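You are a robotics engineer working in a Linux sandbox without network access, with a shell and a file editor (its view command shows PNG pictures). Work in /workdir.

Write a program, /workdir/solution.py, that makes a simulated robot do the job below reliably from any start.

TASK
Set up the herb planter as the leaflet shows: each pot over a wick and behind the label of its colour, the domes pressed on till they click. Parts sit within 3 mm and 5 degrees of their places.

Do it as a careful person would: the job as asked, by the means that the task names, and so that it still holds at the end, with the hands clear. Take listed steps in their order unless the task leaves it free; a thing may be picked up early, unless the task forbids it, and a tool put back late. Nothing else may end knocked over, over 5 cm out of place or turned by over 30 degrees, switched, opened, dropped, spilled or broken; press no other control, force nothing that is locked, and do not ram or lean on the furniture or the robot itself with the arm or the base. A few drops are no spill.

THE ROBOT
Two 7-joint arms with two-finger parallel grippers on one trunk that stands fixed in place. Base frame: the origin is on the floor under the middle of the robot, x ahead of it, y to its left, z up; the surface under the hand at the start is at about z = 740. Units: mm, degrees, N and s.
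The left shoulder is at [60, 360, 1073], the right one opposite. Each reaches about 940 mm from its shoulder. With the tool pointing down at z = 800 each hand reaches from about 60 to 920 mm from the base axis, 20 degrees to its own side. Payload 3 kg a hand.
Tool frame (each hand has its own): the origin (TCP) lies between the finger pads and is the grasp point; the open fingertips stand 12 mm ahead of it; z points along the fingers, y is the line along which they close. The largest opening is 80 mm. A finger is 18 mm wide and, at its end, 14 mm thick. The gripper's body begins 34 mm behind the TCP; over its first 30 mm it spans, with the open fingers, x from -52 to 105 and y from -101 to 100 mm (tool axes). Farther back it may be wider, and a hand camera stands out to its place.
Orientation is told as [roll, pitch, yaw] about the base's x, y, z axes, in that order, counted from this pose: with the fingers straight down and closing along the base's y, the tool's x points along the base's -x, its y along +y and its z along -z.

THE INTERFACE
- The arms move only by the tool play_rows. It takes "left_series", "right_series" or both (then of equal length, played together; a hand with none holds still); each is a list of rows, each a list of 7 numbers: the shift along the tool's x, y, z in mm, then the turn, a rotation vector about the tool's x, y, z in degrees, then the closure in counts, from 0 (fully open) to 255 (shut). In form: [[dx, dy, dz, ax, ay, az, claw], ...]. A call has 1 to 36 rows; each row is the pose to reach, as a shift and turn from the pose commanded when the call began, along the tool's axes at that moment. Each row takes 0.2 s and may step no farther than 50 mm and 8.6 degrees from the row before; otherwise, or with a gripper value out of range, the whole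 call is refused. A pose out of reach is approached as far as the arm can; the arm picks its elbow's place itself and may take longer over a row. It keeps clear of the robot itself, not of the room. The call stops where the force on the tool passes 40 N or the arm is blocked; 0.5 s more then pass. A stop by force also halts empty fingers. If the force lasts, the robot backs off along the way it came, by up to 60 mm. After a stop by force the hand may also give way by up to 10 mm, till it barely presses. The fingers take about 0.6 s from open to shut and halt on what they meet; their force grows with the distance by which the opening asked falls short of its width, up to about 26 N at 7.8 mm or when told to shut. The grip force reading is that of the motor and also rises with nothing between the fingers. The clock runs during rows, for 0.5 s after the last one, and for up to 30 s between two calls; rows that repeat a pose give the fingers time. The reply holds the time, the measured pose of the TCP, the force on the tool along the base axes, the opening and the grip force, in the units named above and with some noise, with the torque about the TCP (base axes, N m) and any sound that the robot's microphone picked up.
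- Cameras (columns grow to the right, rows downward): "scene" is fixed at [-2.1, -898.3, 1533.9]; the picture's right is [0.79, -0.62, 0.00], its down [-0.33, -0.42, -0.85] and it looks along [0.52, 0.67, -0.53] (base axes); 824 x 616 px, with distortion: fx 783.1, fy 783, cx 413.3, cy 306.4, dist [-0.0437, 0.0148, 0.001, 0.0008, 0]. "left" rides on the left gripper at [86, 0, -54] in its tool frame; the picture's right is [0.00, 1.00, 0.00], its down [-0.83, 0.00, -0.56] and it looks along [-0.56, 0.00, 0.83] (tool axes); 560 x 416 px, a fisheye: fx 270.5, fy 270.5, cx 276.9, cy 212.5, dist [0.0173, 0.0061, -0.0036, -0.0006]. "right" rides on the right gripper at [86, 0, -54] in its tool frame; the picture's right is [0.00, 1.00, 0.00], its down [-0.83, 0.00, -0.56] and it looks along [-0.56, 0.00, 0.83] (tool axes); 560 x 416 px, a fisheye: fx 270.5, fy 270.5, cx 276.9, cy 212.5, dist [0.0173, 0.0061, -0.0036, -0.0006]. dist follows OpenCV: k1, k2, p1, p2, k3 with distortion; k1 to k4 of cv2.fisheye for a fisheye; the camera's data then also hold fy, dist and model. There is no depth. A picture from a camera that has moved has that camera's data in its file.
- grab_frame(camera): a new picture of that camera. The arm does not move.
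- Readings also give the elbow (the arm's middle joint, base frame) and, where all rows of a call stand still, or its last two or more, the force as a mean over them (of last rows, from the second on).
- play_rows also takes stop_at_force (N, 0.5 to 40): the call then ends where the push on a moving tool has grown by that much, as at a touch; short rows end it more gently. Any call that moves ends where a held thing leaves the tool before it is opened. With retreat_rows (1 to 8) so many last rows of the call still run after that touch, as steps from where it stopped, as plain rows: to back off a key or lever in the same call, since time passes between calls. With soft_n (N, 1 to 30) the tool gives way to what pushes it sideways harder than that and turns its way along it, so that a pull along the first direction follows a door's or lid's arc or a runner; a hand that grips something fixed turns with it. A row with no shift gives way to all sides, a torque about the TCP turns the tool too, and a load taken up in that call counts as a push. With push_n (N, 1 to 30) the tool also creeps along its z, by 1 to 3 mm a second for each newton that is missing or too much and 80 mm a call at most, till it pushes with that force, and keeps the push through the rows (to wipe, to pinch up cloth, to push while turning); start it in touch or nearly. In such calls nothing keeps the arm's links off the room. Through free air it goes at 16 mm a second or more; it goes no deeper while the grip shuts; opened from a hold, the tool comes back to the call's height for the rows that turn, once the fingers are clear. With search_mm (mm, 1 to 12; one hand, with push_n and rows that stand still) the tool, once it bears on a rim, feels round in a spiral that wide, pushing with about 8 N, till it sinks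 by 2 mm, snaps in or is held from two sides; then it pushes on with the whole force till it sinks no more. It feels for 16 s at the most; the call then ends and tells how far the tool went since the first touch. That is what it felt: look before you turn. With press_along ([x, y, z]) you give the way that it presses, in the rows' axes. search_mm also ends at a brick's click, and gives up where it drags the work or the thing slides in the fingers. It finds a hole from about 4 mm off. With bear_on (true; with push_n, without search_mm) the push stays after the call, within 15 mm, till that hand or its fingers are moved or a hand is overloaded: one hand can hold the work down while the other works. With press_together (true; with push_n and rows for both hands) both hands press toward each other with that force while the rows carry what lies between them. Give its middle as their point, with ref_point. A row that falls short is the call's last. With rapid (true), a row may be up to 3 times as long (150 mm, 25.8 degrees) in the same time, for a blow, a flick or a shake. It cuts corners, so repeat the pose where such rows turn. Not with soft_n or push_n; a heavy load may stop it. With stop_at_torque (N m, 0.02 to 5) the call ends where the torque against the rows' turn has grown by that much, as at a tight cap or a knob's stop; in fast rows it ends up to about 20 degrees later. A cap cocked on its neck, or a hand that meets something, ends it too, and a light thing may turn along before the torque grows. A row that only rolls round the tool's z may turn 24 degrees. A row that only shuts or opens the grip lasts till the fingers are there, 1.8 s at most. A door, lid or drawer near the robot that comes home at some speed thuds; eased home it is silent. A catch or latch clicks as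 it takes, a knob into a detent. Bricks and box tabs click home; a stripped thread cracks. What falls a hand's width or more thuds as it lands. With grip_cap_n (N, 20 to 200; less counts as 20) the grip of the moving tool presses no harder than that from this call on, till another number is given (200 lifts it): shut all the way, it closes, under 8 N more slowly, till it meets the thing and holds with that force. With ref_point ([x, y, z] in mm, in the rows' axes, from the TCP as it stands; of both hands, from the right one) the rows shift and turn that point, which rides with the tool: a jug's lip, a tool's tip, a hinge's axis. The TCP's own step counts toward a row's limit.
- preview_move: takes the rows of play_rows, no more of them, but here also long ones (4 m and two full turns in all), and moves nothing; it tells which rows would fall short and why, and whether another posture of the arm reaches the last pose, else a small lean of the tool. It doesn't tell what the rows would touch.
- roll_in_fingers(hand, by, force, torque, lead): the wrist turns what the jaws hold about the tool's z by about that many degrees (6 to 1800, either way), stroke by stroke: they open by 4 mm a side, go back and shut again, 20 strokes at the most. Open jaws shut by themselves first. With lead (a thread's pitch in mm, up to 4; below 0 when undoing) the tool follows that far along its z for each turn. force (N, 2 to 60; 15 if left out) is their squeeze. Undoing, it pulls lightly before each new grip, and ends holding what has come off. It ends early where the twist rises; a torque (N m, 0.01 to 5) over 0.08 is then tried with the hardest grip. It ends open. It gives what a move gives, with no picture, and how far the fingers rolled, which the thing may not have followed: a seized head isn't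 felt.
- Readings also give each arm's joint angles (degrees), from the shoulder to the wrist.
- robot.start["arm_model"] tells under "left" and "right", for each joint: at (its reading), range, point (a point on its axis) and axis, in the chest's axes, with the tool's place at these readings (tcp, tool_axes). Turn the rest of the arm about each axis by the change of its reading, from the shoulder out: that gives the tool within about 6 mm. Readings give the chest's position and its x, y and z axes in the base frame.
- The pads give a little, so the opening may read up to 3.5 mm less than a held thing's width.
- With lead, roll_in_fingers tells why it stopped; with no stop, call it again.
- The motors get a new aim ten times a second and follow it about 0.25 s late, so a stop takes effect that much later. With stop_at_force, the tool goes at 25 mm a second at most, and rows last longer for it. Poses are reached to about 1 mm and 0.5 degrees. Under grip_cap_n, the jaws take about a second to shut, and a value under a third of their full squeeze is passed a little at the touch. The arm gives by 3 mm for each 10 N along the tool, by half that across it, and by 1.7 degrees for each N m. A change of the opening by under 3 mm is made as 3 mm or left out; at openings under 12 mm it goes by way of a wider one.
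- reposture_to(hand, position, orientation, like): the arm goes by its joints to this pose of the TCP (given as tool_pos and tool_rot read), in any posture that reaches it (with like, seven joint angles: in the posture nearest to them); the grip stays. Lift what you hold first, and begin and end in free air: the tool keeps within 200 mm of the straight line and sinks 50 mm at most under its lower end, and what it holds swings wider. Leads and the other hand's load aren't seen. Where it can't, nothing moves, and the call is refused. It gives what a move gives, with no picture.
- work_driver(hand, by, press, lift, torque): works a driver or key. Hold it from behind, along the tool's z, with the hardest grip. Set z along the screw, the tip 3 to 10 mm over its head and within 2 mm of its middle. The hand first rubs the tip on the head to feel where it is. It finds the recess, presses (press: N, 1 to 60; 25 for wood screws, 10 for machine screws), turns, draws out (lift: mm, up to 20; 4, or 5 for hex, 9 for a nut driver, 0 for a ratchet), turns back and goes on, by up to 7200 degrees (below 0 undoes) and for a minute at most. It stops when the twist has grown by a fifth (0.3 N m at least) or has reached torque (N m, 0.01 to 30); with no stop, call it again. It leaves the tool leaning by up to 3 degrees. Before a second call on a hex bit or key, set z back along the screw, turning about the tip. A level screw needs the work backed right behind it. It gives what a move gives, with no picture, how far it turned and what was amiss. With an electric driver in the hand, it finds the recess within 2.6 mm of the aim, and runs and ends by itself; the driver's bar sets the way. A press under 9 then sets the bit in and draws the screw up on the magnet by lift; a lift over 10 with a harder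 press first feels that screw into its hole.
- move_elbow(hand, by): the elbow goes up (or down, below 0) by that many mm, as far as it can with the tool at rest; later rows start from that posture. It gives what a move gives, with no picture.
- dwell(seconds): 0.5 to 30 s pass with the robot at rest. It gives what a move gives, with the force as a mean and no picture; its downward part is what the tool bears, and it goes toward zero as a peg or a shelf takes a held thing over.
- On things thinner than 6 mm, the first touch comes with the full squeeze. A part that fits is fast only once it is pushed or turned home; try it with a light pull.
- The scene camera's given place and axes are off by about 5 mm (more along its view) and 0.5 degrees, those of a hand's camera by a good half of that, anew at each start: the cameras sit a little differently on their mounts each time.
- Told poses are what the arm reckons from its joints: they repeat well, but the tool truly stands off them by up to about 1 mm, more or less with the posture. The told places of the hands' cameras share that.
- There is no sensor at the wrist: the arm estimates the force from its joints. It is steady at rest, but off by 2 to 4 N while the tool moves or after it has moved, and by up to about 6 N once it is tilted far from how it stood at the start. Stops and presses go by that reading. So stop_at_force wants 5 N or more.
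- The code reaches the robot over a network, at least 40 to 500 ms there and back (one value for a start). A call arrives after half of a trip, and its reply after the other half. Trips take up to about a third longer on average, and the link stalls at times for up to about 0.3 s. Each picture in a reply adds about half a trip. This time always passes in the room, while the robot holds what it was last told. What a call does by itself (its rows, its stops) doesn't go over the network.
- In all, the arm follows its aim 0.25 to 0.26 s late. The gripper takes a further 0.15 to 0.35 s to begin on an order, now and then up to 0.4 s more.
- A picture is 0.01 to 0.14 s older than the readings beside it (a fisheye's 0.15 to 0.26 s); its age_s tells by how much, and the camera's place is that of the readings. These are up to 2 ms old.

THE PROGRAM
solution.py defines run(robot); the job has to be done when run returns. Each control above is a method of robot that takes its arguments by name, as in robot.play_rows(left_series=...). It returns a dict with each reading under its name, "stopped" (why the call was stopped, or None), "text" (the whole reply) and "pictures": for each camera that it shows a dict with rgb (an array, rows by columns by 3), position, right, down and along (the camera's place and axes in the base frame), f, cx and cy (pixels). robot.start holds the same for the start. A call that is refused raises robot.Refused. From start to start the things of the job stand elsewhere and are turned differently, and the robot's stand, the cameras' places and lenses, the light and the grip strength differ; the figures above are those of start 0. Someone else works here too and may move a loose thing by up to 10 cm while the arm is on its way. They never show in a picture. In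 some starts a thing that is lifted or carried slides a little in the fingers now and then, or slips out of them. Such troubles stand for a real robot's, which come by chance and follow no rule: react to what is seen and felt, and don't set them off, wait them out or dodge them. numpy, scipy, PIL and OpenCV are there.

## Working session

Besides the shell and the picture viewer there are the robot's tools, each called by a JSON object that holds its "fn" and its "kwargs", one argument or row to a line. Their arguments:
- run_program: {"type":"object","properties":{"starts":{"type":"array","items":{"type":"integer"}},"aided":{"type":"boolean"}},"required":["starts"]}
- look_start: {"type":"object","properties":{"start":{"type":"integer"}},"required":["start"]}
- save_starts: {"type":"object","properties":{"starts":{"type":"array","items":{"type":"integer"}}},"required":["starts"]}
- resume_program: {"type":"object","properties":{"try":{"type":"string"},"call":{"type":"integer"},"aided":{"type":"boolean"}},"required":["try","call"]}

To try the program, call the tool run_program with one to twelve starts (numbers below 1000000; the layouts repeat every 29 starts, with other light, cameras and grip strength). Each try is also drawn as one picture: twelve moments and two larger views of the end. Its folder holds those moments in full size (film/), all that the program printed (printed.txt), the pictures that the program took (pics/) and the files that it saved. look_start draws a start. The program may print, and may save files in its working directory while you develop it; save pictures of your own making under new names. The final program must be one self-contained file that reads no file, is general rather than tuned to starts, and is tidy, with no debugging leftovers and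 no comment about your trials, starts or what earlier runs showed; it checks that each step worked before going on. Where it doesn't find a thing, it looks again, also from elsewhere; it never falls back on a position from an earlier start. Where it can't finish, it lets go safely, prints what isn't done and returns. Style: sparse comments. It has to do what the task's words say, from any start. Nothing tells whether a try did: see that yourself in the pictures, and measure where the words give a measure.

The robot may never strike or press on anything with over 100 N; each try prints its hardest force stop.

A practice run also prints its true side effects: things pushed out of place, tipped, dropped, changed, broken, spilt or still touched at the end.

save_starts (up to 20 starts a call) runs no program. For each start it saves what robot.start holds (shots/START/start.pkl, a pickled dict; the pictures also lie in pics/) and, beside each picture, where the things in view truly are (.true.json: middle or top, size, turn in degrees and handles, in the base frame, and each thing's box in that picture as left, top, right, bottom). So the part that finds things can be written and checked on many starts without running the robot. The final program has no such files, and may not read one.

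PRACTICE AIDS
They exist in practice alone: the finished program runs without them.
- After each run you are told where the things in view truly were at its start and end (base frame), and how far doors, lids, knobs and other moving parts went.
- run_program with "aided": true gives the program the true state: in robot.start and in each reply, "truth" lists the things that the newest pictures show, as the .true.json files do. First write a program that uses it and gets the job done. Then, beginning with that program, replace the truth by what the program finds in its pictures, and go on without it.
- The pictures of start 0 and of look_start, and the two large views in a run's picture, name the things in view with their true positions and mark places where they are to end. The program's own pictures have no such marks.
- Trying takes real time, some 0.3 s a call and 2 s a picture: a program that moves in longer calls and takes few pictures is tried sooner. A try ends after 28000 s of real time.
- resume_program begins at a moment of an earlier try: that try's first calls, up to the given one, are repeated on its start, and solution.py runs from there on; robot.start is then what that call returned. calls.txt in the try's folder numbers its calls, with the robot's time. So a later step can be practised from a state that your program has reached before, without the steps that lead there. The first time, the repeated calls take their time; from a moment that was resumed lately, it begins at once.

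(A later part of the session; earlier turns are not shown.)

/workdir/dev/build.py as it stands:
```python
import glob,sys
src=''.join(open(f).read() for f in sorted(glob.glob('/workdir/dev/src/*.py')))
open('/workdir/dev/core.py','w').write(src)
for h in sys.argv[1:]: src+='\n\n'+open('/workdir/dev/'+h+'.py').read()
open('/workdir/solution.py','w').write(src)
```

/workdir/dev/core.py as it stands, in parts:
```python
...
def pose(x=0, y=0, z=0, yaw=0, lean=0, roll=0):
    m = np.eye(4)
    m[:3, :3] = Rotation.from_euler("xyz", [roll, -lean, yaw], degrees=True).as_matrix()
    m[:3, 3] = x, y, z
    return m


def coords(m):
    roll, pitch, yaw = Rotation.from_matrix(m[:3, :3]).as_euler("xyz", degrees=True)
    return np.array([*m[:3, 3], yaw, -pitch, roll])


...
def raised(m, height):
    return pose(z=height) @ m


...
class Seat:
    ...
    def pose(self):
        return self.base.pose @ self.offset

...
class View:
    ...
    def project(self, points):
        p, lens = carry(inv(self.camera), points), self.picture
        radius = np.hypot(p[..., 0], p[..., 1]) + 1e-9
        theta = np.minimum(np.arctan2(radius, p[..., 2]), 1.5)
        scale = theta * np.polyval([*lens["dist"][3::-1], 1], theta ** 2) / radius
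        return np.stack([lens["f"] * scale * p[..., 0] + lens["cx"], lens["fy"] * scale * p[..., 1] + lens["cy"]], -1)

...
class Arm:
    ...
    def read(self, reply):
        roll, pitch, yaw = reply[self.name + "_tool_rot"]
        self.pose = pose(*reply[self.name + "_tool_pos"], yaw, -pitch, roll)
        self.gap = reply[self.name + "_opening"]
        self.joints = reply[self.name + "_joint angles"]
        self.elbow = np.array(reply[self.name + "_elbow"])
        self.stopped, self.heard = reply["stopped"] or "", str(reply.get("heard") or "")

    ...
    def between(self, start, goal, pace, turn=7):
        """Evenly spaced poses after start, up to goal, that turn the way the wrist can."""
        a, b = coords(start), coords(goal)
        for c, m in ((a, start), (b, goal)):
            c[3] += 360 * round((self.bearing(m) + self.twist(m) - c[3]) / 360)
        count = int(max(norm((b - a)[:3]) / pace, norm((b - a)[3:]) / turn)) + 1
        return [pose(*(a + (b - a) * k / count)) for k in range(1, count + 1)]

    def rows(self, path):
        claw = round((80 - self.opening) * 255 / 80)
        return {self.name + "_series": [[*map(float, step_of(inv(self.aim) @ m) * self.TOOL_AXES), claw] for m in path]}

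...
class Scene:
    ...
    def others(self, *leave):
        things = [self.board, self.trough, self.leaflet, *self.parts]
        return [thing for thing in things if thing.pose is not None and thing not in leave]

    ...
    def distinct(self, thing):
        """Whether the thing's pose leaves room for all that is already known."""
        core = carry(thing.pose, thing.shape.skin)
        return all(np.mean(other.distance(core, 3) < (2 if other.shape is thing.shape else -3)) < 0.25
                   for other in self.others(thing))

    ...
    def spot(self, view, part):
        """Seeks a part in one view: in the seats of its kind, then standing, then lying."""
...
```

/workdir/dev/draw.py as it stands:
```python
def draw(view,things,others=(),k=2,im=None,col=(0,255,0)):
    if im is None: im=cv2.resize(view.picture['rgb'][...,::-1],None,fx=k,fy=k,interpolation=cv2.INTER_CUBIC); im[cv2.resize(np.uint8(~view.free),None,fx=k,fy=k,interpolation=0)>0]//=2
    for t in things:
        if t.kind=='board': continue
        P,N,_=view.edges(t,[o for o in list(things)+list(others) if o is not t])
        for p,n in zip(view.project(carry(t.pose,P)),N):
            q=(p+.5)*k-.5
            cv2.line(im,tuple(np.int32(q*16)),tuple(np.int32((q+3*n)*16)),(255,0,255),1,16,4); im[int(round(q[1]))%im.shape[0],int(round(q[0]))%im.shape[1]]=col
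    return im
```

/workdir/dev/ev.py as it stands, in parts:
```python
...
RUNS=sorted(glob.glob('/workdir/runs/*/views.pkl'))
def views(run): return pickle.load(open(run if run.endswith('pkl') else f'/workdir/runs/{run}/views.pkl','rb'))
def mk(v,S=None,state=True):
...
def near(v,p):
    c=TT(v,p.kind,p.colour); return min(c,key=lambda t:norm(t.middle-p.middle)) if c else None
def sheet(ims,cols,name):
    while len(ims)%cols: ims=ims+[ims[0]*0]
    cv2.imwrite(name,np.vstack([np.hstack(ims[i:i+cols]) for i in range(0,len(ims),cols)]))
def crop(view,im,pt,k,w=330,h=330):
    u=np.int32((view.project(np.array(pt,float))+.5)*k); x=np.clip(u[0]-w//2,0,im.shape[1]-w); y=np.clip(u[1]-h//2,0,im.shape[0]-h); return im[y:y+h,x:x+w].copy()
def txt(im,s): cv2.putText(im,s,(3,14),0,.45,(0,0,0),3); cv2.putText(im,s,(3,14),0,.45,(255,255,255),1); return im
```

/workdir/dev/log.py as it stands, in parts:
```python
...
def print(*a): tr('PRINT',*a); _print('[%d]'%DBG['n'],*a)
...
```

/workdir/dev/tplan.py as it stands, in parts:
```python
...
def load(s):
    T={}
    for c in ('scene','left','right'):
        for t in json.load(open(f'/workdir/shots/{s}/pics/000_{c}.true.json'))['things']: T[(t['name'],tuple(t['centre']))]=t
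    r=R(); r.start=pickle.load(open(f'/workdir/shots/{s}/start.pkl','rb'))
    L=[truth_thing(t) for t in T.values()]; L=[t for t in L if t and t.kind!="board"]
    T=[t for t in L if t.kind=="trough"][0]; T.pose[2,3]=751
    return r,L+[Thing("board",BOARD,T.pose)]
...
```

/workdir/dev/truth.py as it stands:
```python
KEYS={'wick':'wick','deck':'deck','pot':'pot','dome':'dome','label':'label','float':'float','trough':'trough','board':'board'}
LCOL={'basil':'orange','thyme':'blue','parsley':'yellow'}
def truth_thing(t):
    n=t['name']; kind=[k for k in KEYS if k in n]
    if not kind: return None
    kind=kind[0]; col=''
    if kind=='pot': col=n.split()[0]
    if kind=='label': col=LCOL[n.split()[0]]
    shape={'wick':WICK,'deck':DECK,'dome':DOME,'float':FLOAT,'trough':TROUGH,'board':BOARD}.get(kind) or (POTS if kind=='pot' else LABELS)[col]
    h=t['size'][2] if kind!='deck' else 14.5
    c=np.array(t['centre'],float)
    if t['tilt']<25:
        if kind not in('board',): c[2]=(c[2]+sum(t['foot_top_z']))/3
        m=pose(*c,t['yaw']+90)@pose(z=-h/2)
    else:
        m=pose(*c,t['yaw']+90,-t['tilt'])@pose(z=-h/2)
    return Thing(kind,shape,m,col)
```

```bash
cd /workdir/dev && cat > e2.py <<'EOF'
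from ev import *
ims=[]
for run,ids in (('007_start0',(62,63,64,65,66,67)),('007_start2',(58,59,60,61,62,63))):
    V=views(run)
    for i in ids:
        v=V[i]; S,view=mk(v); p=S.parts[v['part']]
        im=cv2.resize(view.picture['rgb'][...,::-1],None,fx=2,fy=2,interpolation=cv2.INTER_CUBIC)
        ims.append(txt(crop(view,im,p.middle,2,380,380),f"{i} {v['tag']} {p}"))
sheet(ims,4,'/tmp/a.png')
EOF
python3 e2.py; grep -n -A12 "LOOK 66 " ../runs/007_start0/trace.txt | cut -c1-230;  grep -A6 -E "LOOK (72|78) " ../runs/007_start0/trace.txt | cut -c1-230
```

```text
290:204   398 LOOK 66 inspect_load<put left
291-204   398 HOLD dome d(hand) [0.  0.6 0.1] tilt 0 yaw 110.0 gap 12.8
292-205   400     l put 2 [808.  50. 906. -20.  15.   0.] miss [-0.2  0.6 -0.5] gap 12.8 F [ 0.  -2.   0.4] q [23 51 -1 69  0 44  2] OK 
293-206   403     l press 8 [808.   50.  886.3 -20.   15.    0. ] miss [ 0.4 -0.4  9. ] gap 12.8 F [-3.6 -0.8 11.5] q [23 52 -1 68  0 44  2] STOP  
294-207   405     l press 5 [808.   50.  883.7 -20.   15.    0. ] miss [ 0.  -0.3 10.4] gap 12.8 F [-7.7  0.7 27.5] q [23 52 -1 69  0 42  2] STOP  snap
295-208   408     l let_go 3 [808.   49.7 894.1 -19.9  15.7   0. ] miss [ 0.2 -0.3  0. ] gap 21.8 F [-0.6 -1.3  1.3] q [23 52 -1 69  0 42  2] OK 
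296-209   410     l let_go 7 [808.   49.7 964.5 -19.9  15.7   0. ] miss [  0.5  -0.1 -19.6] gap 21.8 F [ 1.6 -2.6  0. ] q [23 48 -1 68  0 48  2] STOP  
297-210   410 LOOK 67 fill<run left
298-210   410 CONF dome d [ 0.  -0.   0.2] tilt 0 relT [  18.    95.    84.2 -160.    -0.     0. ]
299-210   410 PICK dome right cost 9.1 [ 622.  -353.   750.8  164.    -0.     0. ] grip [   0.    0.   59. -170.   15.    0.]
300-211   416     l park 15 [ 489.7  570.  1021.    25.    -0.     0. ] miss [1.9 1.5 2.9] gap 21.8 F [-1.5 -1.8  0.2] q [ -1  -8 -23 135  -4  53   1] OK 
301-212   419     r travel 8 [ 622.  -353.   879.3   -6.    15.    -0. ] miss [ 0.3  0.3 -0.3] gap 36.0 F [0.4 1.3 0. ] q [  0  16   0 135  -7  13  13] OK 
302-213   419 LOOK 68 pick<pick right
224   439 LOOK 72 inspect_load<put right
224   439 HOLD dome d(hand) [0.5 0.1 0.9] tilt 0 yaw 99.0 gap 12.8
225   441     r put 2 [807.7 -23.7 911.9  20.   15.   -0. ] miss [ 0.5  0.5 -0.4] gap 12.8 F [-0.2  0.3 -0.6] q [ 18  54   9  63 -11  47   9] OK 
226   444     r press 8 [807.7 -23.7 892.2  20.   15.   -0. ] miss [0.6 0.1 8.3] gap 12.8 F [-0.2  0.4 10.4] q [ 18  55   9  63 -11  46   9] STOP  
227   446     r press 5 [807.7 -23.7 889.6  20.   15.   -0. ] miss [0.2 0.1 9.6] gap 12.8 F [-4.  -1.7 23.6] q [ 18  54   9  64 -11  45   9] STOP  snap
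228   448     r let_go 3 [807.9 -23.6 899.2  20.   15.6   0. ] miss [ 0.  -0.2  0. ] gap 21.8 F [ 0.4  1.  -0.2] q [ 18  54   9  64 -11  45   9] OK 
229   451     r let_go 7 [807.9 -23.6 969.5  20.   15.6   0. ] miss [  0.1   0.  -17.3] gap 21.8 F [-0.7 -0.5 -0.1] q [ 18  51   9  62 -10  52   9] STOP  
--
243   474 LOOK 78 inspect_load<put right
243   474 HOLD dome d(hand) [ 0.7 -0.2 -0.4] tilt 0 yaw -80.0 gap 13.0
244   476     r put 2 [ 807. -100.  906.   20.   10.    0.] miss [ 0.3 -0.2  0.3] gap 13.0 F [ 0.7 -0.2 -0.9] q [12 50  9 70 -8 50  3] OK 
245   478     r press 8 [ 807.  -100.   886.3   20.    10.     0. ] miss [0.9 0.2 8.9] gap 13.0 F [-1.6 -1.3 12.5] q [12 51  9 70 -9 48  3] STOP  
246   480     r press 5 [ 807.  -100.   883.7   20.    10.     0. ] miss [1.1 0.4 9.7] gap 13.0 F [-3.1 -1.7 25.8] q [12 51  9 69 -9 49  3] STOP  snap
247   483     r let_go 3 [808.1 -99.6 893.4  20.3  10.3  -0.1] miss [-0.1 -0.2  0.1] gap 22.0 F [0.6 0.1 0.1] q [12 51  9 70 -9 49  3] OK 
248   485     r let_go 7 [808.1 -99.6 956.8  20.3  10.3  -0.1] miss [ -1.3  -0.1 -18.7] gap 22.0 F [-0.2  0.4  0.6] q [12 48  9 68 -8 54  2] STOP  
```

View /tmp/a.png

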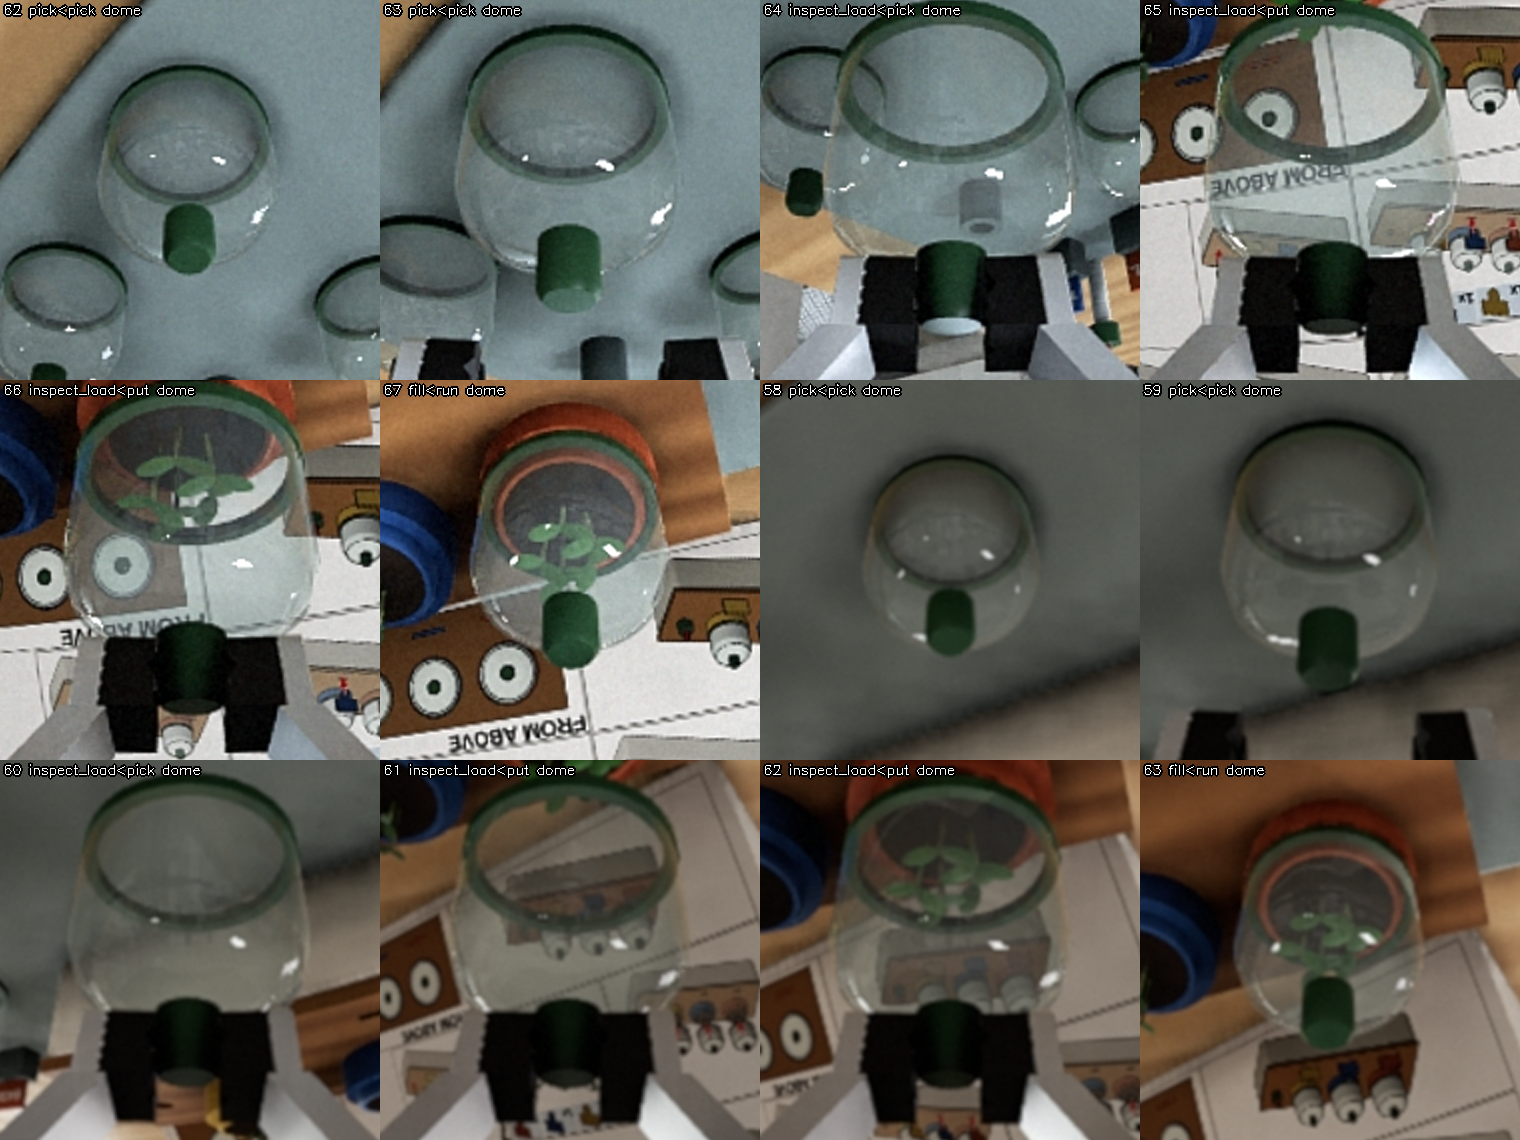

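```bash
cd /workdir/dev && cat > e3.py <<'EOF'
from ev import *
for run in (sys.argv[1:] or RUNS):
    V=views(run); last={}; out=[]
    for i,v in enumerate(V):
        for k in('trough','deck'):
            t=[t for t in v['truth'] or [] if k in t['name']]
            if not t: continue
            c=np.array([*t[0]['centre'][:2],t[0]['yaw']])
            if k=='deck' and t[0]['foot_top_z'][0]<800 or k=='deck' and t[0]['foot_top_z'][0]>806: continue
            if k in last and norm(c-last[k])>0:
                nm=[x[0] for x in v['state']][3+v['part']] if v['part'] is not None else ''
                out.append(f"{i}:{v['tag'][:4]}/{nm}:{k[0].upper()}{np.int32(c-last[k]).tolist()}".replace(' ',''))
            last[k]=c
    print(run[14:-10],' '.join(out))
EOF
python3 e3.py
```

```text
006_start5 39:fill/pot:D[0,-1,0] 45:fill/pot:D[-1,0,0] 51:fill/pot:D[1,0,0] 57:fill/dome:D[0,1,0] 63:fill/dome:D[0,-1,0] 69:fill/dome:T[1,0,0] 69:fill/dome:D[1,1,0] 90:fill/label:D[-1,0,0]
007_start0 37:fill/deck:T[1,0,0] 73:fill/dome:T[1,0,0]
007_start10 57:fill/dome:T[1,0,0] 57:fill/dome:D[1,0,0] 87:fill/label:D[0,-1,0] 105:fill/float:D[0,1,0]
007_start11 59:fill/dome:D[1,0,0] 77:fill/label:D[-1,0,0] 83:fill/label:T[0,1,0]
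007_start2 75:fill/dome:T[1,0,0]
007_start21 57:fill/dome:T[1,0,0] 63:fill/dome:D[1,0,0] 81:fill/label:D[-1,0,0] 93:fill/float:T[0,-1,0] 93:fill/float:D[-1,0,0]
007_start25 51:fill/pot:T[1,0,0] 57:fill/dome:D[1,0,0] 75:fill/label:D[0,1,0] 81:fill/label:D[-1,-1,0] 93:fill/float:D[0,1,0]
007_start6 73:insp/label:T[1,0,0] 82:insp/label:D[-1,0,0] 83:fill/label:D[1,0,0]
007_start9 16:insp/wick:T[0,1,0] 17:insp/wick:T[1,0,0] 18:fill/wick:T[-1,0,0] 48:fill/pot:D[1,0,0] 66:fill/dome:D[0,1,0] 72:fill/dome:T[1,0,0] 75:insp/label:T[0,1,0] 86:fill/label:T[-1,0,0] 86:fill/label:D[-1,0,0] 89:insp/label:D[0,1,0] 92:fill/label:D[0,-1,0]
```

```bash
cd /workdir && sed -n 203,209p runs/007_start0/calls.txt | cut -c1-200; cat > dev/x1.py <<'EOF'
np.set_printoptions(precision=1,suppress=True,linewidth=220)
def run(robot):
    a=Arm(robot,'left'); a.opening=0; h=a.aim.copy()
    def P(tag,path,**o):
        r=robot.play_rows(**a.rows(path),**o); a.read(r); a.aim=a.pose if a.stopped or 'push_n' in o else path[-1]
        tt=[(t['name'][:6],t['centre']) for t in r.get('truth',[]) if 'trough' in t['name'] or 'orange' in t['name'] or 'deck' in t['name']]
        print(tag,coords(a.pose)-coords(h),'F',r['left_ft_force'],'T',r['left_ft_torque'],a.stopped[:150],a.heard,[ (k,v) for k,v in r.items() if k not in robot.start and k not in('text','heard')])
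    def back():
        P(' back',[raised(h,-9)]*3)
    P('down',a.between(a.aim,raised(h,-14),3),stop_at_force=8)
    down=list(map(float,inv(a.aim)[:3,:3]@[0,0,-1]*np.array([-1,1,-1])))
    P('push30',[a.aim]*10,push_n=30,press_along=down,soft_n=3)
    back()
    P('push30 nosoft',[a.aim]*10,push_n=30,press_along=down)
    back()
    for dx in (0,-.15,-.3):
        P('tilt %s'%dx,a.between(a.aim,pose(dx*26,0,-26)@a.aim,3),stop_at_force=28)
        back()
    P('soft',a.between(a.aim,pose(0,0,-26)@a.aim,3),stop_at_force=28,soft_n=3)
    back()
EOF
python3 dev/build.py x1
```

```text
203 398.3 s play_rows
204 398.8 s grab_frame
205 400.3 s play_rows
206 402.9 s play_rows
207 404.9 s play_rows
208 407.7 s play_rows
209 410.1 s play_rows
```

{"fn": "resume_program", "kwargs": {
  "try": "007_start0",
  "call": 205,
  "aided": true
}}

```text
start 0: the program ran to its end; ended at 429 s after 13 calls; force stops 1, the hardest at 44 N; side effects: herbs dome0 is still touched; picture: runs/008_start0/film.png
truly, at the start (base frame, mm): wick stick middle [825.0, 160.0, 778.0], turned -90.0 degrees; wick stick middle [825.0, 222.0, 778.0], turned -90.0 degrees; wick stick middle [825.0, 284.0, 778.0], turned -90.0 degrees; oak deck middle [640.0, -45.0, 758.0], turned -90.0 degrees; orange herb pot middle [680.0, 275.0, 794.0], turned -90.0 degrees; blue herb pot middle [710.0, 168.0, 794.0], turned -25.0 degrees; yellow herb pot middle [630.0, 180.0, 794.0], turned -90.0 degrees; basil label middle [825.0, -317.0, 777.0], turned -90.0 degrees; thyme label middle [825.0, -389.0, 777.0], turned -90.0 degrees; parsley label middle [825.0, -245.0, 777.0], turned -90.0 degrees; level float middle [866.0, -383.0, 792.0], turned 76.0 degrees; clear dome middle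 [612.0, -261.0, 780.0], turned 82.0 degrees; clear dome middle [730.0, -265.0, 780.0], turned -90.0 degrees; clear dome middle [622.0, -353.0, 780.0], turned 74.0 degrees; herb planter board middle [720.0, -45.0, 758.0], turned -90.0 degrees; planter trough middle [790.0, -45.0, 781.0], turned -90.0 degrees
truly, at the end (base frame, mm): wick stick middle [808.0, 50.0, 784.0], turned -87.0 degrees; wick stick middle [807.0, -25.0, 784.0], turned -100.0 degrees; wick stick middle [807.0, -100.0, 784.0], turned -91.0 degrees; oak deck middle [792.0, -45.0, 811.0], turned -90.0 degrees; orange herb pot middle [808.0, 51.0, 822.0], turned -110.0 degrees; blue herb pot middle [809.0, -24.0, 820.0], turned -36.0 degrees; yellow herb pot middle [807.0, -100.0, 820.0], turned -110.0 degrees; basil label middle [825.0, -317.0, 777.0], turned -90.0 degrees; thyme label middle [825.0, -389.0, 777.0], turned -90.0 degrees; parsley label middle [825.0, -245.0, 777.0], turned -90.0 degrees; level float middle [866.0, -383.0, 792.0], turned 76.0 degrees; clear dome middle [808.0, 51.0, 866.0], turned 109.0 degrees; clear dome middle [730.0, -265.0, 780.0], turned -90.0 degrees; clear dome middle [622.0, -353.0, 780.0], turned 74.0 degrees; planter trough middle [792.0, -45.0, 781.0], turned -90.0 degrees; herb planter board middle [720.0, -45.0, 758.0], turned -90.0 degrees
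 readings are from after the stop); the commanded pose is now the mea  [('stops so far', '1, the hardest at 44 N'), ('stopped in row 5 (left hand)', 'the force on the tool passed its limit at 44 N (the readings are from after the stop); the commanded pose is now the measured one')]
 back [ -0.1  -0.3 -11.2   0.1   0.2  -0.1] F [0.7, -1.2, 1.1] T [0.26, 0.09, 0.0]   [('left_mean force', [0.67, -1.11, 1.52]), ('right_mean force', [-0.53, 1.15, 0.22]), ('stops so far', '1, the hardest at 44 N')]
tilt -0.15 [ -0.5  -0.4 -11.6   0.1   0.7   0.1] F [-1.4, -1.5, 4.3] T [0.19, -0.02, 0.24] stopped in row 9 (left hand): the force on the tool changed by as much as was asked; the commanded pose now lies on the row's line, as far along as th  [('stops so far', '1, the hardest at 44 N'), ('stopped in row 9 (left hand)', "the force on the tool changed by as much as was asked; the commanded pose now lies on the row's line, as far along as the tool got")]
 back [ -0.1   0.6 -10.6  -0.3  -0.6  -0.3] F [-0.5, -2.4, -0.4] T [0.33, 0.15, 0.21]   [('left_mean force', [-0.5, -2.85, -0.12]), ('right_mean force', [0.05, 0.96, 0.26]), ('stops so far', '1, the hardest at 44 N')]
tilt -0.3 [ -1.   -0.1 -11.9  -0.2   0.2  -0.3] F [0.0, -1.8, 2.0] T [0.08, 0.24, -0.05] stopped in row 10 (left hand): the force on the tool changed by as much as was asked; the commanded pose now lies on the row's line, as far along as t  [('stops so far', '1, the hardest at 44 N'), ('stopped in row 10 (left hand)', "the force on the tool changed by as much as was asked; the commanded pose now lies on the row's line, as far along as the tool got")]
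 back [ 0.6  0.2 -9.9  0.2 -1.   0.1] F [-0.2, -2.0, -0.4] T [0.35, 0.2, -0.05]   [('left_mean force', [-0.14, -1.81, -0.4]), ('right_mean force', [-0.03, 0.87, 0.55]), ('stops so far', '1, the hardest at 44 N')]
soft [  1.3  -0.6 -11.7   0.2   0.1   0. ] F [-4.2, -0.7, 4.5] T [0.26, -0.08, 0.1] stopped in row 9 (left hand): the force on the tool changed by as much as was asked; the commanded pose now lies on the row's line, as far along as th  [('stops so far', '1, the hardest at 44 N'), ('stopped in row 9 (left hand)', "the force on the tool changed by as much as was asked; the commanded pose now lies on the row's line, as far along as the tool got")]
 back [-0.3  0.7 -9.8  0.2  0.1  0. ] F [-2.8, 0.2, 0.3] T [0.02, -0.17, -0.1]   [('left_mean force', [-2.58, -0.06, 0.41]), ('right_mean force', [0.41, 0.81, 0.18]), ('stops so far', '1, the hardest at 44 N')]
```

```bash
cd /workdir && cut -c1-210 runs/008_start0/printed.txt; cat runs/008_start0/calls.txt | tail -14
```

```text
down [  0.3  -0.2 -10.4   0.    0.    0. ] F [-1.3, -1.5, 5.5] T [0.45, 0.07, 0.19]   []
push30 [  0.6  -0.3 -11.7  -0.1   1.2  -0.7] F [-4.2, 0.3, 30.1] T [0.23, 0.17, 0.17]  snap [('left_mean force', [-4.39, 0.4, 24.83]), ('right_mean force', [-0.18, -0.38, 0.21])]
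 back [  0.7  -0.4 -11.8   0.1   0.3  -0.1] F [-0.5, -2.1, 27.4] T [0.22, -0.11, 0.27]   [('left_mean force', [-0.56, -1.89, 27.3]), ('right_mean force', [-0.14, -0.49, 0.21])]
push30 nosoft [  0.6  -0.4 -11.9   0.1   0.2  -0.1] F [-1.2, -1.9, 28.9] T [0.23, -0.05, 0.26]   [('left_mean force', [-1.35, -1.8, 29.53]), ('right_mean force', [-0.15, -0.52, 0.21])]
 back [  0.5  -0.4 -11.8   0.1   0.2  -0.1] F [2.6, -3.9, 25.7] T [0.17, -0.16, 0.26]   [('left_mean force', [2.6, -3.9, 25.64]), ('right_mean force', [-0.28, -0.37, 0.18])]
tilt 0 [  1.6  -0.2 -11.6   0.1   0.2  -0.1] F [-2.5, -1.1, 4.4] T [0.16, 0.34, 0.03] stopped in row 5 (left hand): the force on the tool passed its limit at 44 N (the readings are from after the stop); the com
 back [ -0.1  -0.3 -11.2   0.1   0.2  -0.1] F [0.7, -1.2, 1.1] T [0.26, 0.09, 0.0]   [('left_mean force', [0.67, -1.11, 1.52]), ('right_mean force', [-0.53, 1.15, 0.22]), ('stops so far', '1, the hardest at 44 
tilt -0.15 [ -0.5  -0.4 -11.6   0.1   0.7   0.1] F [-1.4, -1.5, 4.3] T [0.19, -0.02, 0.24] stopped in row 9 (left hand): the force on the tool changed by as much as was asked; the commanded pose now lies on the
 back [ -0.1   0.6 -10.6  -0.3  -0.6  -0.3] F [-0.5, -2.4, -0.4] T [0.33, 0.15, 0.21]   [('left_mean force', [-0.5, -2.85, -0.12]), ('right_mean force', [0.05, 0.96, 0.26]), ('stops so far', '1, the hardest at 
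tilt -0.3 [ -1.   -0.1 -11.9  -0.2   0.2  -0.3] F [0.0, -1.8, 2.0] T [0.08, 0.24, -0.05] stopped in row 10 (left hand): the force on the tool changed by as much as was asked; the commanded pose now lies on the 
 back [ 0.6  0.2 -9.9  0.2 -1.   0.1] F [-0.2, -2.0, -0.4] T [0.35, 0.2, -0.05]   [('left_mean force', [-0.14, -1.81, -0.4]), ('right_mean force', [-0.03, 0.87, 0.55]), ('stops so far', '1, the hardest at 44 N'
soft [  1.3  -0.6 -11.7   0.2   0.1   0. ] F [-4.2, -0.7, 4.5] T [0.26, -0.08, 0.1] stopped in row 9 (left hand): the force on the tool changed by as much as was asked; the commanded pose now lies on the row's 
 back [-0.3  0.7 -9.8  0.2  0.1  0. ] F [-2.8, 0.2, 0.3] T [0.02, -0.17, -0.1]   [('left_mean force', [-2.58, -0.06, 0.41]), ('right_mean force', [0.41, 0.81, 0.18]), ('stops so far', '1, the hardest at 44 N')]
205 400.3 s play_rows
206 402.3 s play_rows
207 405.3 s play_rows
208 406.8 s play_rows
209 409.8 s play_rows
210 411.4 s play_rows
211 413.3 s play_rows
212 414.9 s play_rows
213 417.7 s play_rows
214 419.3 s play_rows
215 422.5 s play_rows
216 424.1 s play_rows
217 426.7 s play_rows
218 428.3 s play_rows
```

```bash
cd /workdir/dev && grep -h "slide" ../runs/00[67]*/trace.txt | cut -c1-200; grep -B3 -h "PRINT   slide" ../runs/00[67]*/trace.txt | cut -c1-200 | head -8; cat > e4.py <<'EOF'
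from ev import *
import collections
res=collections.defaultdict(list)
def best_of(self,thing,trials):
    for sc in trials:
        if not sc or not self.distinct(thing): continue
        t=near(V0,thing); ok=t is not None and norm(t.middle-thing.middle)<6 and t.upright==thing.upright
        res[thing.kind,'seat' if thing.seat else 'up' if thing.upright else 'lying',ok].append((sc,run[14:-10],i,thing.colour,thing.middle))
    thing.pose=thing.seat=None
Scene.best_of=best_of
for run in RUNS[:9]:
    V=views(run)
    for i in (0,4,5,9):
        V0=dict(truth=V[4]['truth']+V[9]['truth']+V[0]['truth']+V[5]['truth'])
        v=dict(V[i]); v['lens']=V[4 if i<5 else 9]['lens']; v['balance']=V[4 if i<5 else 9]['balance']; v['state']=V[10]['state']; S,view=mk(v)
        for p in S.parts: 
            if p is not S.deck: p.pose=p.seat=None
        for k in (0,4,5,6,7,10,11,12,13): S.spot(view,S.parts[k])
pickle.dump(dict(res),open('/tmp/e4.pkl','wb'))
for k,a in sorted(res.items()):
    s=np.sort([x[0] for x in a]); print(k,len(a),(s[:8] if k[2] else s[::-1][:8]).round(2).tolist(),'med %.2f'%np.median(s))
EOF
cd .. && python3 dev/build.py truth log aid && cd dev && time python3 e4.py
```

```text
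('dome', 'lying', np.False_) 213 [0.76, 0.7, 0.62, 0.6, 0.56, 0.56, 0.55, 0.54] med 0.21
('dome', 'up', np.False_) 154 [0.46, 0.4, 0.35, 0.32, 0.32, 0.32, 0.31, 0.31] med 0.21
('dome', 'up', np.True_) 62 [0.32, 0.34, 0.34, 0.35, 0.35, 0.37, 0.37, 0.38] med 0.44
('float', 'lying', np.False_) 196 [0.66, 0.6, 0.58, 0.55, 0.53, 0.51, 0.51, 0.5] med 0.35
('float', 'lying', np.True_) 5 [0.78, 0.81, 0.82, 0.83, 0.85] med 0.82
('float', 'seat', np.False_) 26 [0.17, 0.14, 0.13, 0.13, 0.12, 0.12, 0.12, 0.12] med 0.10
('float', 'up', np.False_) 204 [0.64, 0.47, 0.47, 0.45, 0.45, 0.42, 0.42, 0.42] med 0.27
('float', 'up', np.True_) 12 [0.41, 0.63, 0.65, 0.72, 0.72, 0.76, 0.78, 0.79] med 0.77
('label', 'lying', np.False_) 532 [0.74, 0.74, 0.72, 0.68, 0.68, 0.67, 0.67, 0.66] med 0.38
('label', 'seat', np.False_) 93 [0.74, 0.37, 0.37, 0.36, 0.36, 0.35, 0.35, 0.35] med 0.28
('label', 'seat', np.True_) 37 [0.5, 0.62, 0.65, 0.66, 0.67, 0.67, 0.69, 0.7] med 0.79
('pot', 'lying', np.False_) 600 [0.74, 0.7, 0.67, 0.66, 0.65, 0.65, 0.65, 0.65] med 0.28
('pot', 'up', np.False_) 430 [0.66, 0.54, 0.52, 0.51, 0.49, 0.46, 0.46, 0.46] med 0.19
('pot', 'up', np.True_) 81 [0.62, 0.63, 0.66, 0.66, 0.68, 0.68, 0.68, 0.69] med 0.82
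('wick', 'lying', np.False_) 167 [0.98, 0.97, 0.97, 0.97, 0.96, 0.96, 0.95, 0.94] med 0.48
('wick', 'seat', np.False_) 112 [0.82, 0.79, 0.78, 0.74, 0.52, 0.49, 0.48, 0.48] med 0.32
('wick', 'seat', np.True_) 77 [0.36, 0.51, 0.55, 0.59, 0.61, 0.61, 0.64, 0.64] med 0.78
real	4m6.827s
user	4m6.491s
sys	0m0.372s
```

```bash
cd /workdir/dev && cat > e5.py <<'EOF'
from ev import *
res=pickle.load(open('/tmp/e4.pkl','rb')); ims=[]; C={}
for k,a in sorted(res.items()):
    if k[2]: a=sorted(a,key=lambda x:x[0])[:2] if k[0] in('dome','wick') else []
    else: a=sorted(a,key=lambda x:-x[0])[:3]; a=[x for x in a if x[0]>.5]
    for sc,run,i,col,m in a:
        V=C.setdefault(run,None) or views(run); C[run]=V
        v=dict(V[i]); v['lens']=V[4 if i<5 else 9]['lens']; S,view=mk(v)
        im=cv2.resize(view.picture['rgb'][...,::-1],None,fx=2,fy=2,interpolation=cv2.INTER_CUBIC)
        cv2.circle(im,tuple(np.int32((view.project(m)+.5)*2)),4,(255,0,255),-1)
        ims.append(txt(crop(view,im,m,2,240,240),f"{col} {k[0]} {k[1]} {int(k[2])} {sc:.2f}"))
sheet(ims,6,'/tmp/a.png')
EOF
python3 e5.py
```

```text
(no output)
```

View /tmp/a.png

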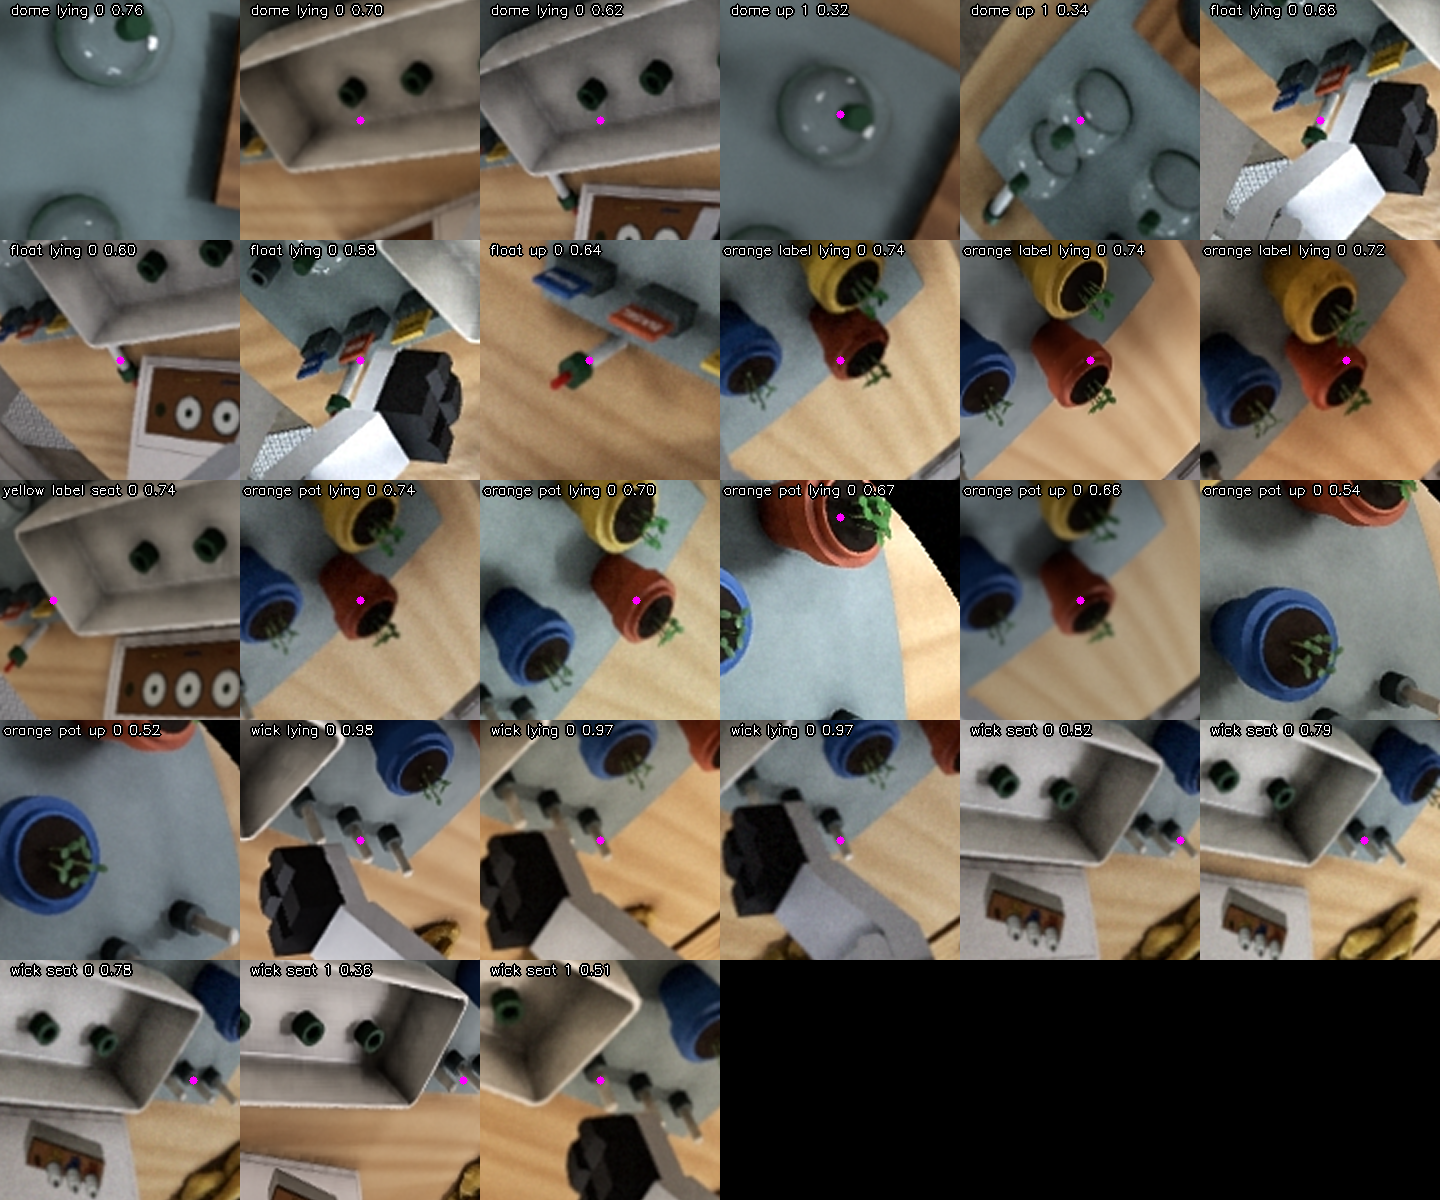

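```bash
cd /workdir && python3 - <<'EOF'
import re,glob,collections,numpy as np
out=collections.defaultdict(list)
for f in sorted(glob.glob('runs/00[67]*/trace.txt')):
    cur=None;seq=[]
    for l in open(f):
        if ' PICK ' in l:
            if seq: out[cur].append(' '.join(seq))
            cur=[k for k in('wick','deck','pot','dome','label','float') if k in l][0]; seq=[]; st=0
        if re.search(r' [lr] put ',l):
            st=0; m=re.search(r'miss \[(.*?)\]',l); last=np.array(m.group(1).split(),float)
        if re.search(r' [lr] press ',l):
            m=re.search(r'miss \[(.*?)\].*F \[(.*?)\]',l); mi=np.array(m.group(1).split(),float); F=np.array(m.group(2).split(),float)
            force=((20,28,36) if cur=='dome' else (8,14,22))[st]; 
            seq.append(('|%.1f,%.1f '%tuple(last[:2]) if st==0 else '')+'%.1f/%.0f%s'%(mi[2]-1-force/3,F[2],'!' if 'snap' in l else '')); st+=1
    if seq: out[cur].append(' '.join(seq))
for k,v in out.items(): print(k,'  ;  '.join(v),'\n')
EOF
grep -h -i "slide" runs/00[67]*/printed.txt
```

```text
wick |0.1,0.4 -0.4/7  ;  |0.1,0.2 0.4/2  ;  |0.2,-0.1 -0.4/9  ;  |0.0,0.0 -0.8/5  ;  |-0.1,-1.1 -1.0/2  ;  |0.4,-0.1 12.4/1 |-1.1,0.1 0.2/6  ;  |0.0,-0.0 -0.1/6  ;  |0.5,0.0 -0.7/3  ;  |-0.5,-0.9 0.8/7  ;  |0.0,0.0 0.2/0  ;  |0.2,-0.3 -0.3/0  ;  |-0.1,0.0 12.1/-1 |-0.1,-0.2 -0.4/0  ;  |0.0,0.2 -0.7/5  ;  |0.0,0.1 -0.4/4  ;  |0.1,0.0 -0.3/7  ;  |-0.2,-0.1 -1.4/5  ;  |0.0,0.1 -0.7/6  ;  |0.0,0.3 -0.4/6  ;  |-0.2,0.2 0.0/6  ;  |0.1,0.4 0.0/2  ;  |0.0,-0.3 -0.5/1  ;  |-0.6,0.5 -0.2/6  ;  |0.2,-0.3 11.8/1 |0.9,0.5 -0.7/2  ;  |-0.2,0.2 -0.5/6  ;  |0.2,0.1 12.8/-1 |-0.2,0.7 12.4/-0 |-0.2,0.1 12.1/0 |0.0,-0.1 -0.5/5  ;  |-0.6,-0.3 -0.4/5  ;  |-0.1,-0.1 -0.4/7 

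deck |-0.5,0.3 -0.3/1  ;  |0.4,0.6 -0.2/-0  ;  |-0.1,0.2 0.4/2  ;  |0.4,0.2 -0.1/4  ;  |0.4,0.1 -0.7/7  ;  |0.1,0.3 -0.2/2  ;  |0.2,-0.1 -0.3/1  ;  |0.2,0.1 0.4/1  ;  |-0.2,-0.3 -0.3/6 

pot |-1.3,-0.3 -0.3/9  ;  |-1.4,-0.3 0.7/3  ;  |0.0,0.0 0.3/1  ;  |0.2,0.5 -0.3/5  ;  |0.0,0.0 0.2/5  ;  |0.2,0.3 0.2/2  ;  |0.0,-0.3 0.2/7  ;  |0.0,-0.4 0.4/2  ;  |0.0,0.1 0.4/3  ;  |-0.1,-0.1 0.1/1  ;  |0.2,-0.1 0.6/6  ;  |0.0,0.2 0.6/6  ;  |0.6,0.8 0.0/6  ;  |0.0,0.1 0.1/6  ;  |0.5,0.2 0.0/6  ;  |0.3,0.7 0.2/2  ;  |-0.4,-0.4 0.6/2  ;  |0.2,-0.3 0.3/5  ;  |0.5,0.7 -0.1/2  ;  |0.2,-0.4 0.0/0  ;  |-0.1,-0.7 0.7/0  ;  |0.4,-0.2 0.0/5  ;  |-0.2,0.0 0.1/7  ;  |0.1,-0.1 -0.2/5  ;  |0.1,0.0 0.0/4  ;  |0.2,0.2 0.2/1  ;  |-0.1,0.1 -0.3/5 

dome |-2.8,0.4 0.0/15!  ;  |0.7,-0.5 1.1/13 -0.1/30!  ;  |-0.6,0.9 1.0/15 0.3/33!  ;  |-0.2,0.6 1.3/12 0.1/28!  ;  |0.5,0.5 0.6/10 -0.7/24!  ;  |0.3,-0.2 1.2/12 -0.6/26!  ;  |-0.2,0.1 1.4/14 -0.0/29!  ;  |0.3,-0.2 -4.1/5  ;  |-0.3,0.3 0.8/14 -0.1/28!  ;  |0.2,-0.1 2.4/13 1.2/29!  ;  |-0.5,-0.1 0.2/14 -1.6/28!  ;  |-0.2,-0.4 0.5/15 -1.6/30!  ;  |0.1,-0.2 0.4/15 -1.6/33!  ;  |-0.2,0.6 -4.5/7  ;  |0.2,-0.0 1.3/14 0.3/27!  ;  |0.1,-0.1 0.8/15 -0.3/29!  ;  |-0.2,-0.1 0.8/13 -0.4/28!  ;  |0.3,-0.3 1.1/12 -0.3/28!  ;  |0.2,-0.2 0.7/14 -0.6/28!  ;  |-0.2,0.3 0.5/15 -1.2/28!  ;  |-0.5,-0.1 0.7/17 -0.6/33!  ;  |0.2,-0.8 0.5/16 -0.6/30!  ;  |0.1,-0.2 1.0/15 -0.0/33!  ;  |0.3,0.0 0.7/15 -1.6/28!  ;  |-0.5,0.2 0.2/14!  ;  |0.2,0.1 0.6/14 -1.5/29!  ;  |0.0,0.0 0.5/14 -0.7/30!  ;  |0.1,-0.1 0.9/15 -0.4/32!  ;  |-1.1,0.1 0.8/14 -0.5/30! 

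label |0.5,0.4 0.0/-1  ;  |0.3,0.0 0.5/-1  ;  |-0.3,-0.2 0.8/-1  ;  |0.2,-0.1 0.2/5  ;  |1.0,-0.5 0.7/6  ;  |0.3,0.3 0.2/7  ;  |0.1,-0.4 -0.1/5  ;  |-0.2,0.1 0.2/6  ;  |0.5,0.1 0.2/7  ;  |0.0,-0.5 -0.4/1  ;  |0.2,-0.4 0.6/1  ;  |-0.3,0.2 -0.1/-0  ;  |0.0,-0.3 0.2/8  ;  |0.1,-0.2 0.3/2  ;  |-0.1,-0.2 0.5/2  ;  |0.0,0.1 0.0/7  ;  |-0.5,0.2 0.0/1  ;  |0.0,-0.1 -0.1/6  ;  |0.0,0.2 0.1/2  ;  |0.0,0.4 -0.5/7  ;  |-0.1,-0.1 0.4/6  ;  |0.0,-0.2 0.5/0  ;  |-0.5,0.2 22.1/0 |-0.1,0.4 0.4/0  ;  |0.0,-0.3 0.5/0  ;  |0.0,-0.2 22.0/3 |-0.2,-0.1 22.0/1 |-0.4,-0.9 -0.1/6  ;  |0.3,-0.1 -0.3/2  ;  |-0.1,0.1 0.5/9 

float |-0.1,-0.4 0.4/1  ;  |0.3,0.6 47.6/-1 |0.5,-0.2 0.6/5  ;  |0.0,0.3 0.1/7  ;  |0.3,-0.3 0.2/6  ;  |-0.1,0.3 0.2/0  ;  |0.3,-0.0 0.0/2  ;  |0.0,-0.2 0.1/2  ;  |-0.7,0.1 -0.2/3  ;  |0.2,-0.6 0.2/4 

  slide deck 87 [0.4 0.2 1.7] 0
  slide blue pot 126 [1.4 0.5 0.8] 0
  slide dome 163 [1.1 0.7 1.2] 0
  slide dome 179 [-1.1  0.6 -1.9] 0
  slide blue label 251 [-1.2  0.4  1.2] 0
  slide dome 222 [-1.4 -0.3 -5.7] 0
```

```bash
cd /workdir/dev && cat > e6.py <<'EOF'
from ev import *
ims=[]
for run in ('007_start0','007_start21'):
    V=views(run)
    for i,v in enumerate(V):
        if v['load']==3:
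            S,view=mk(v); ims.append(txt(draw(view,[S.deck,S.trough],k=1),f"{i} {v['tag']}"))
V=views('007_start9')
for k in (1,11,13):
    for i,v in [(i,v) for i,v in enumerate(V) if v['load']==k][1:3]:
        S,view=mk(v); ims.append(txt(draw(view,[S.parts[k],S.deck if k>3 else S.trough],S.others(S.parts[k],S.deck,S.trough),k=1),f"{i} {v['tag']}"))
sheet(ims,3,'/tmp/a.png')
EOF
python3 e6.py
```

```text
(no output)
```

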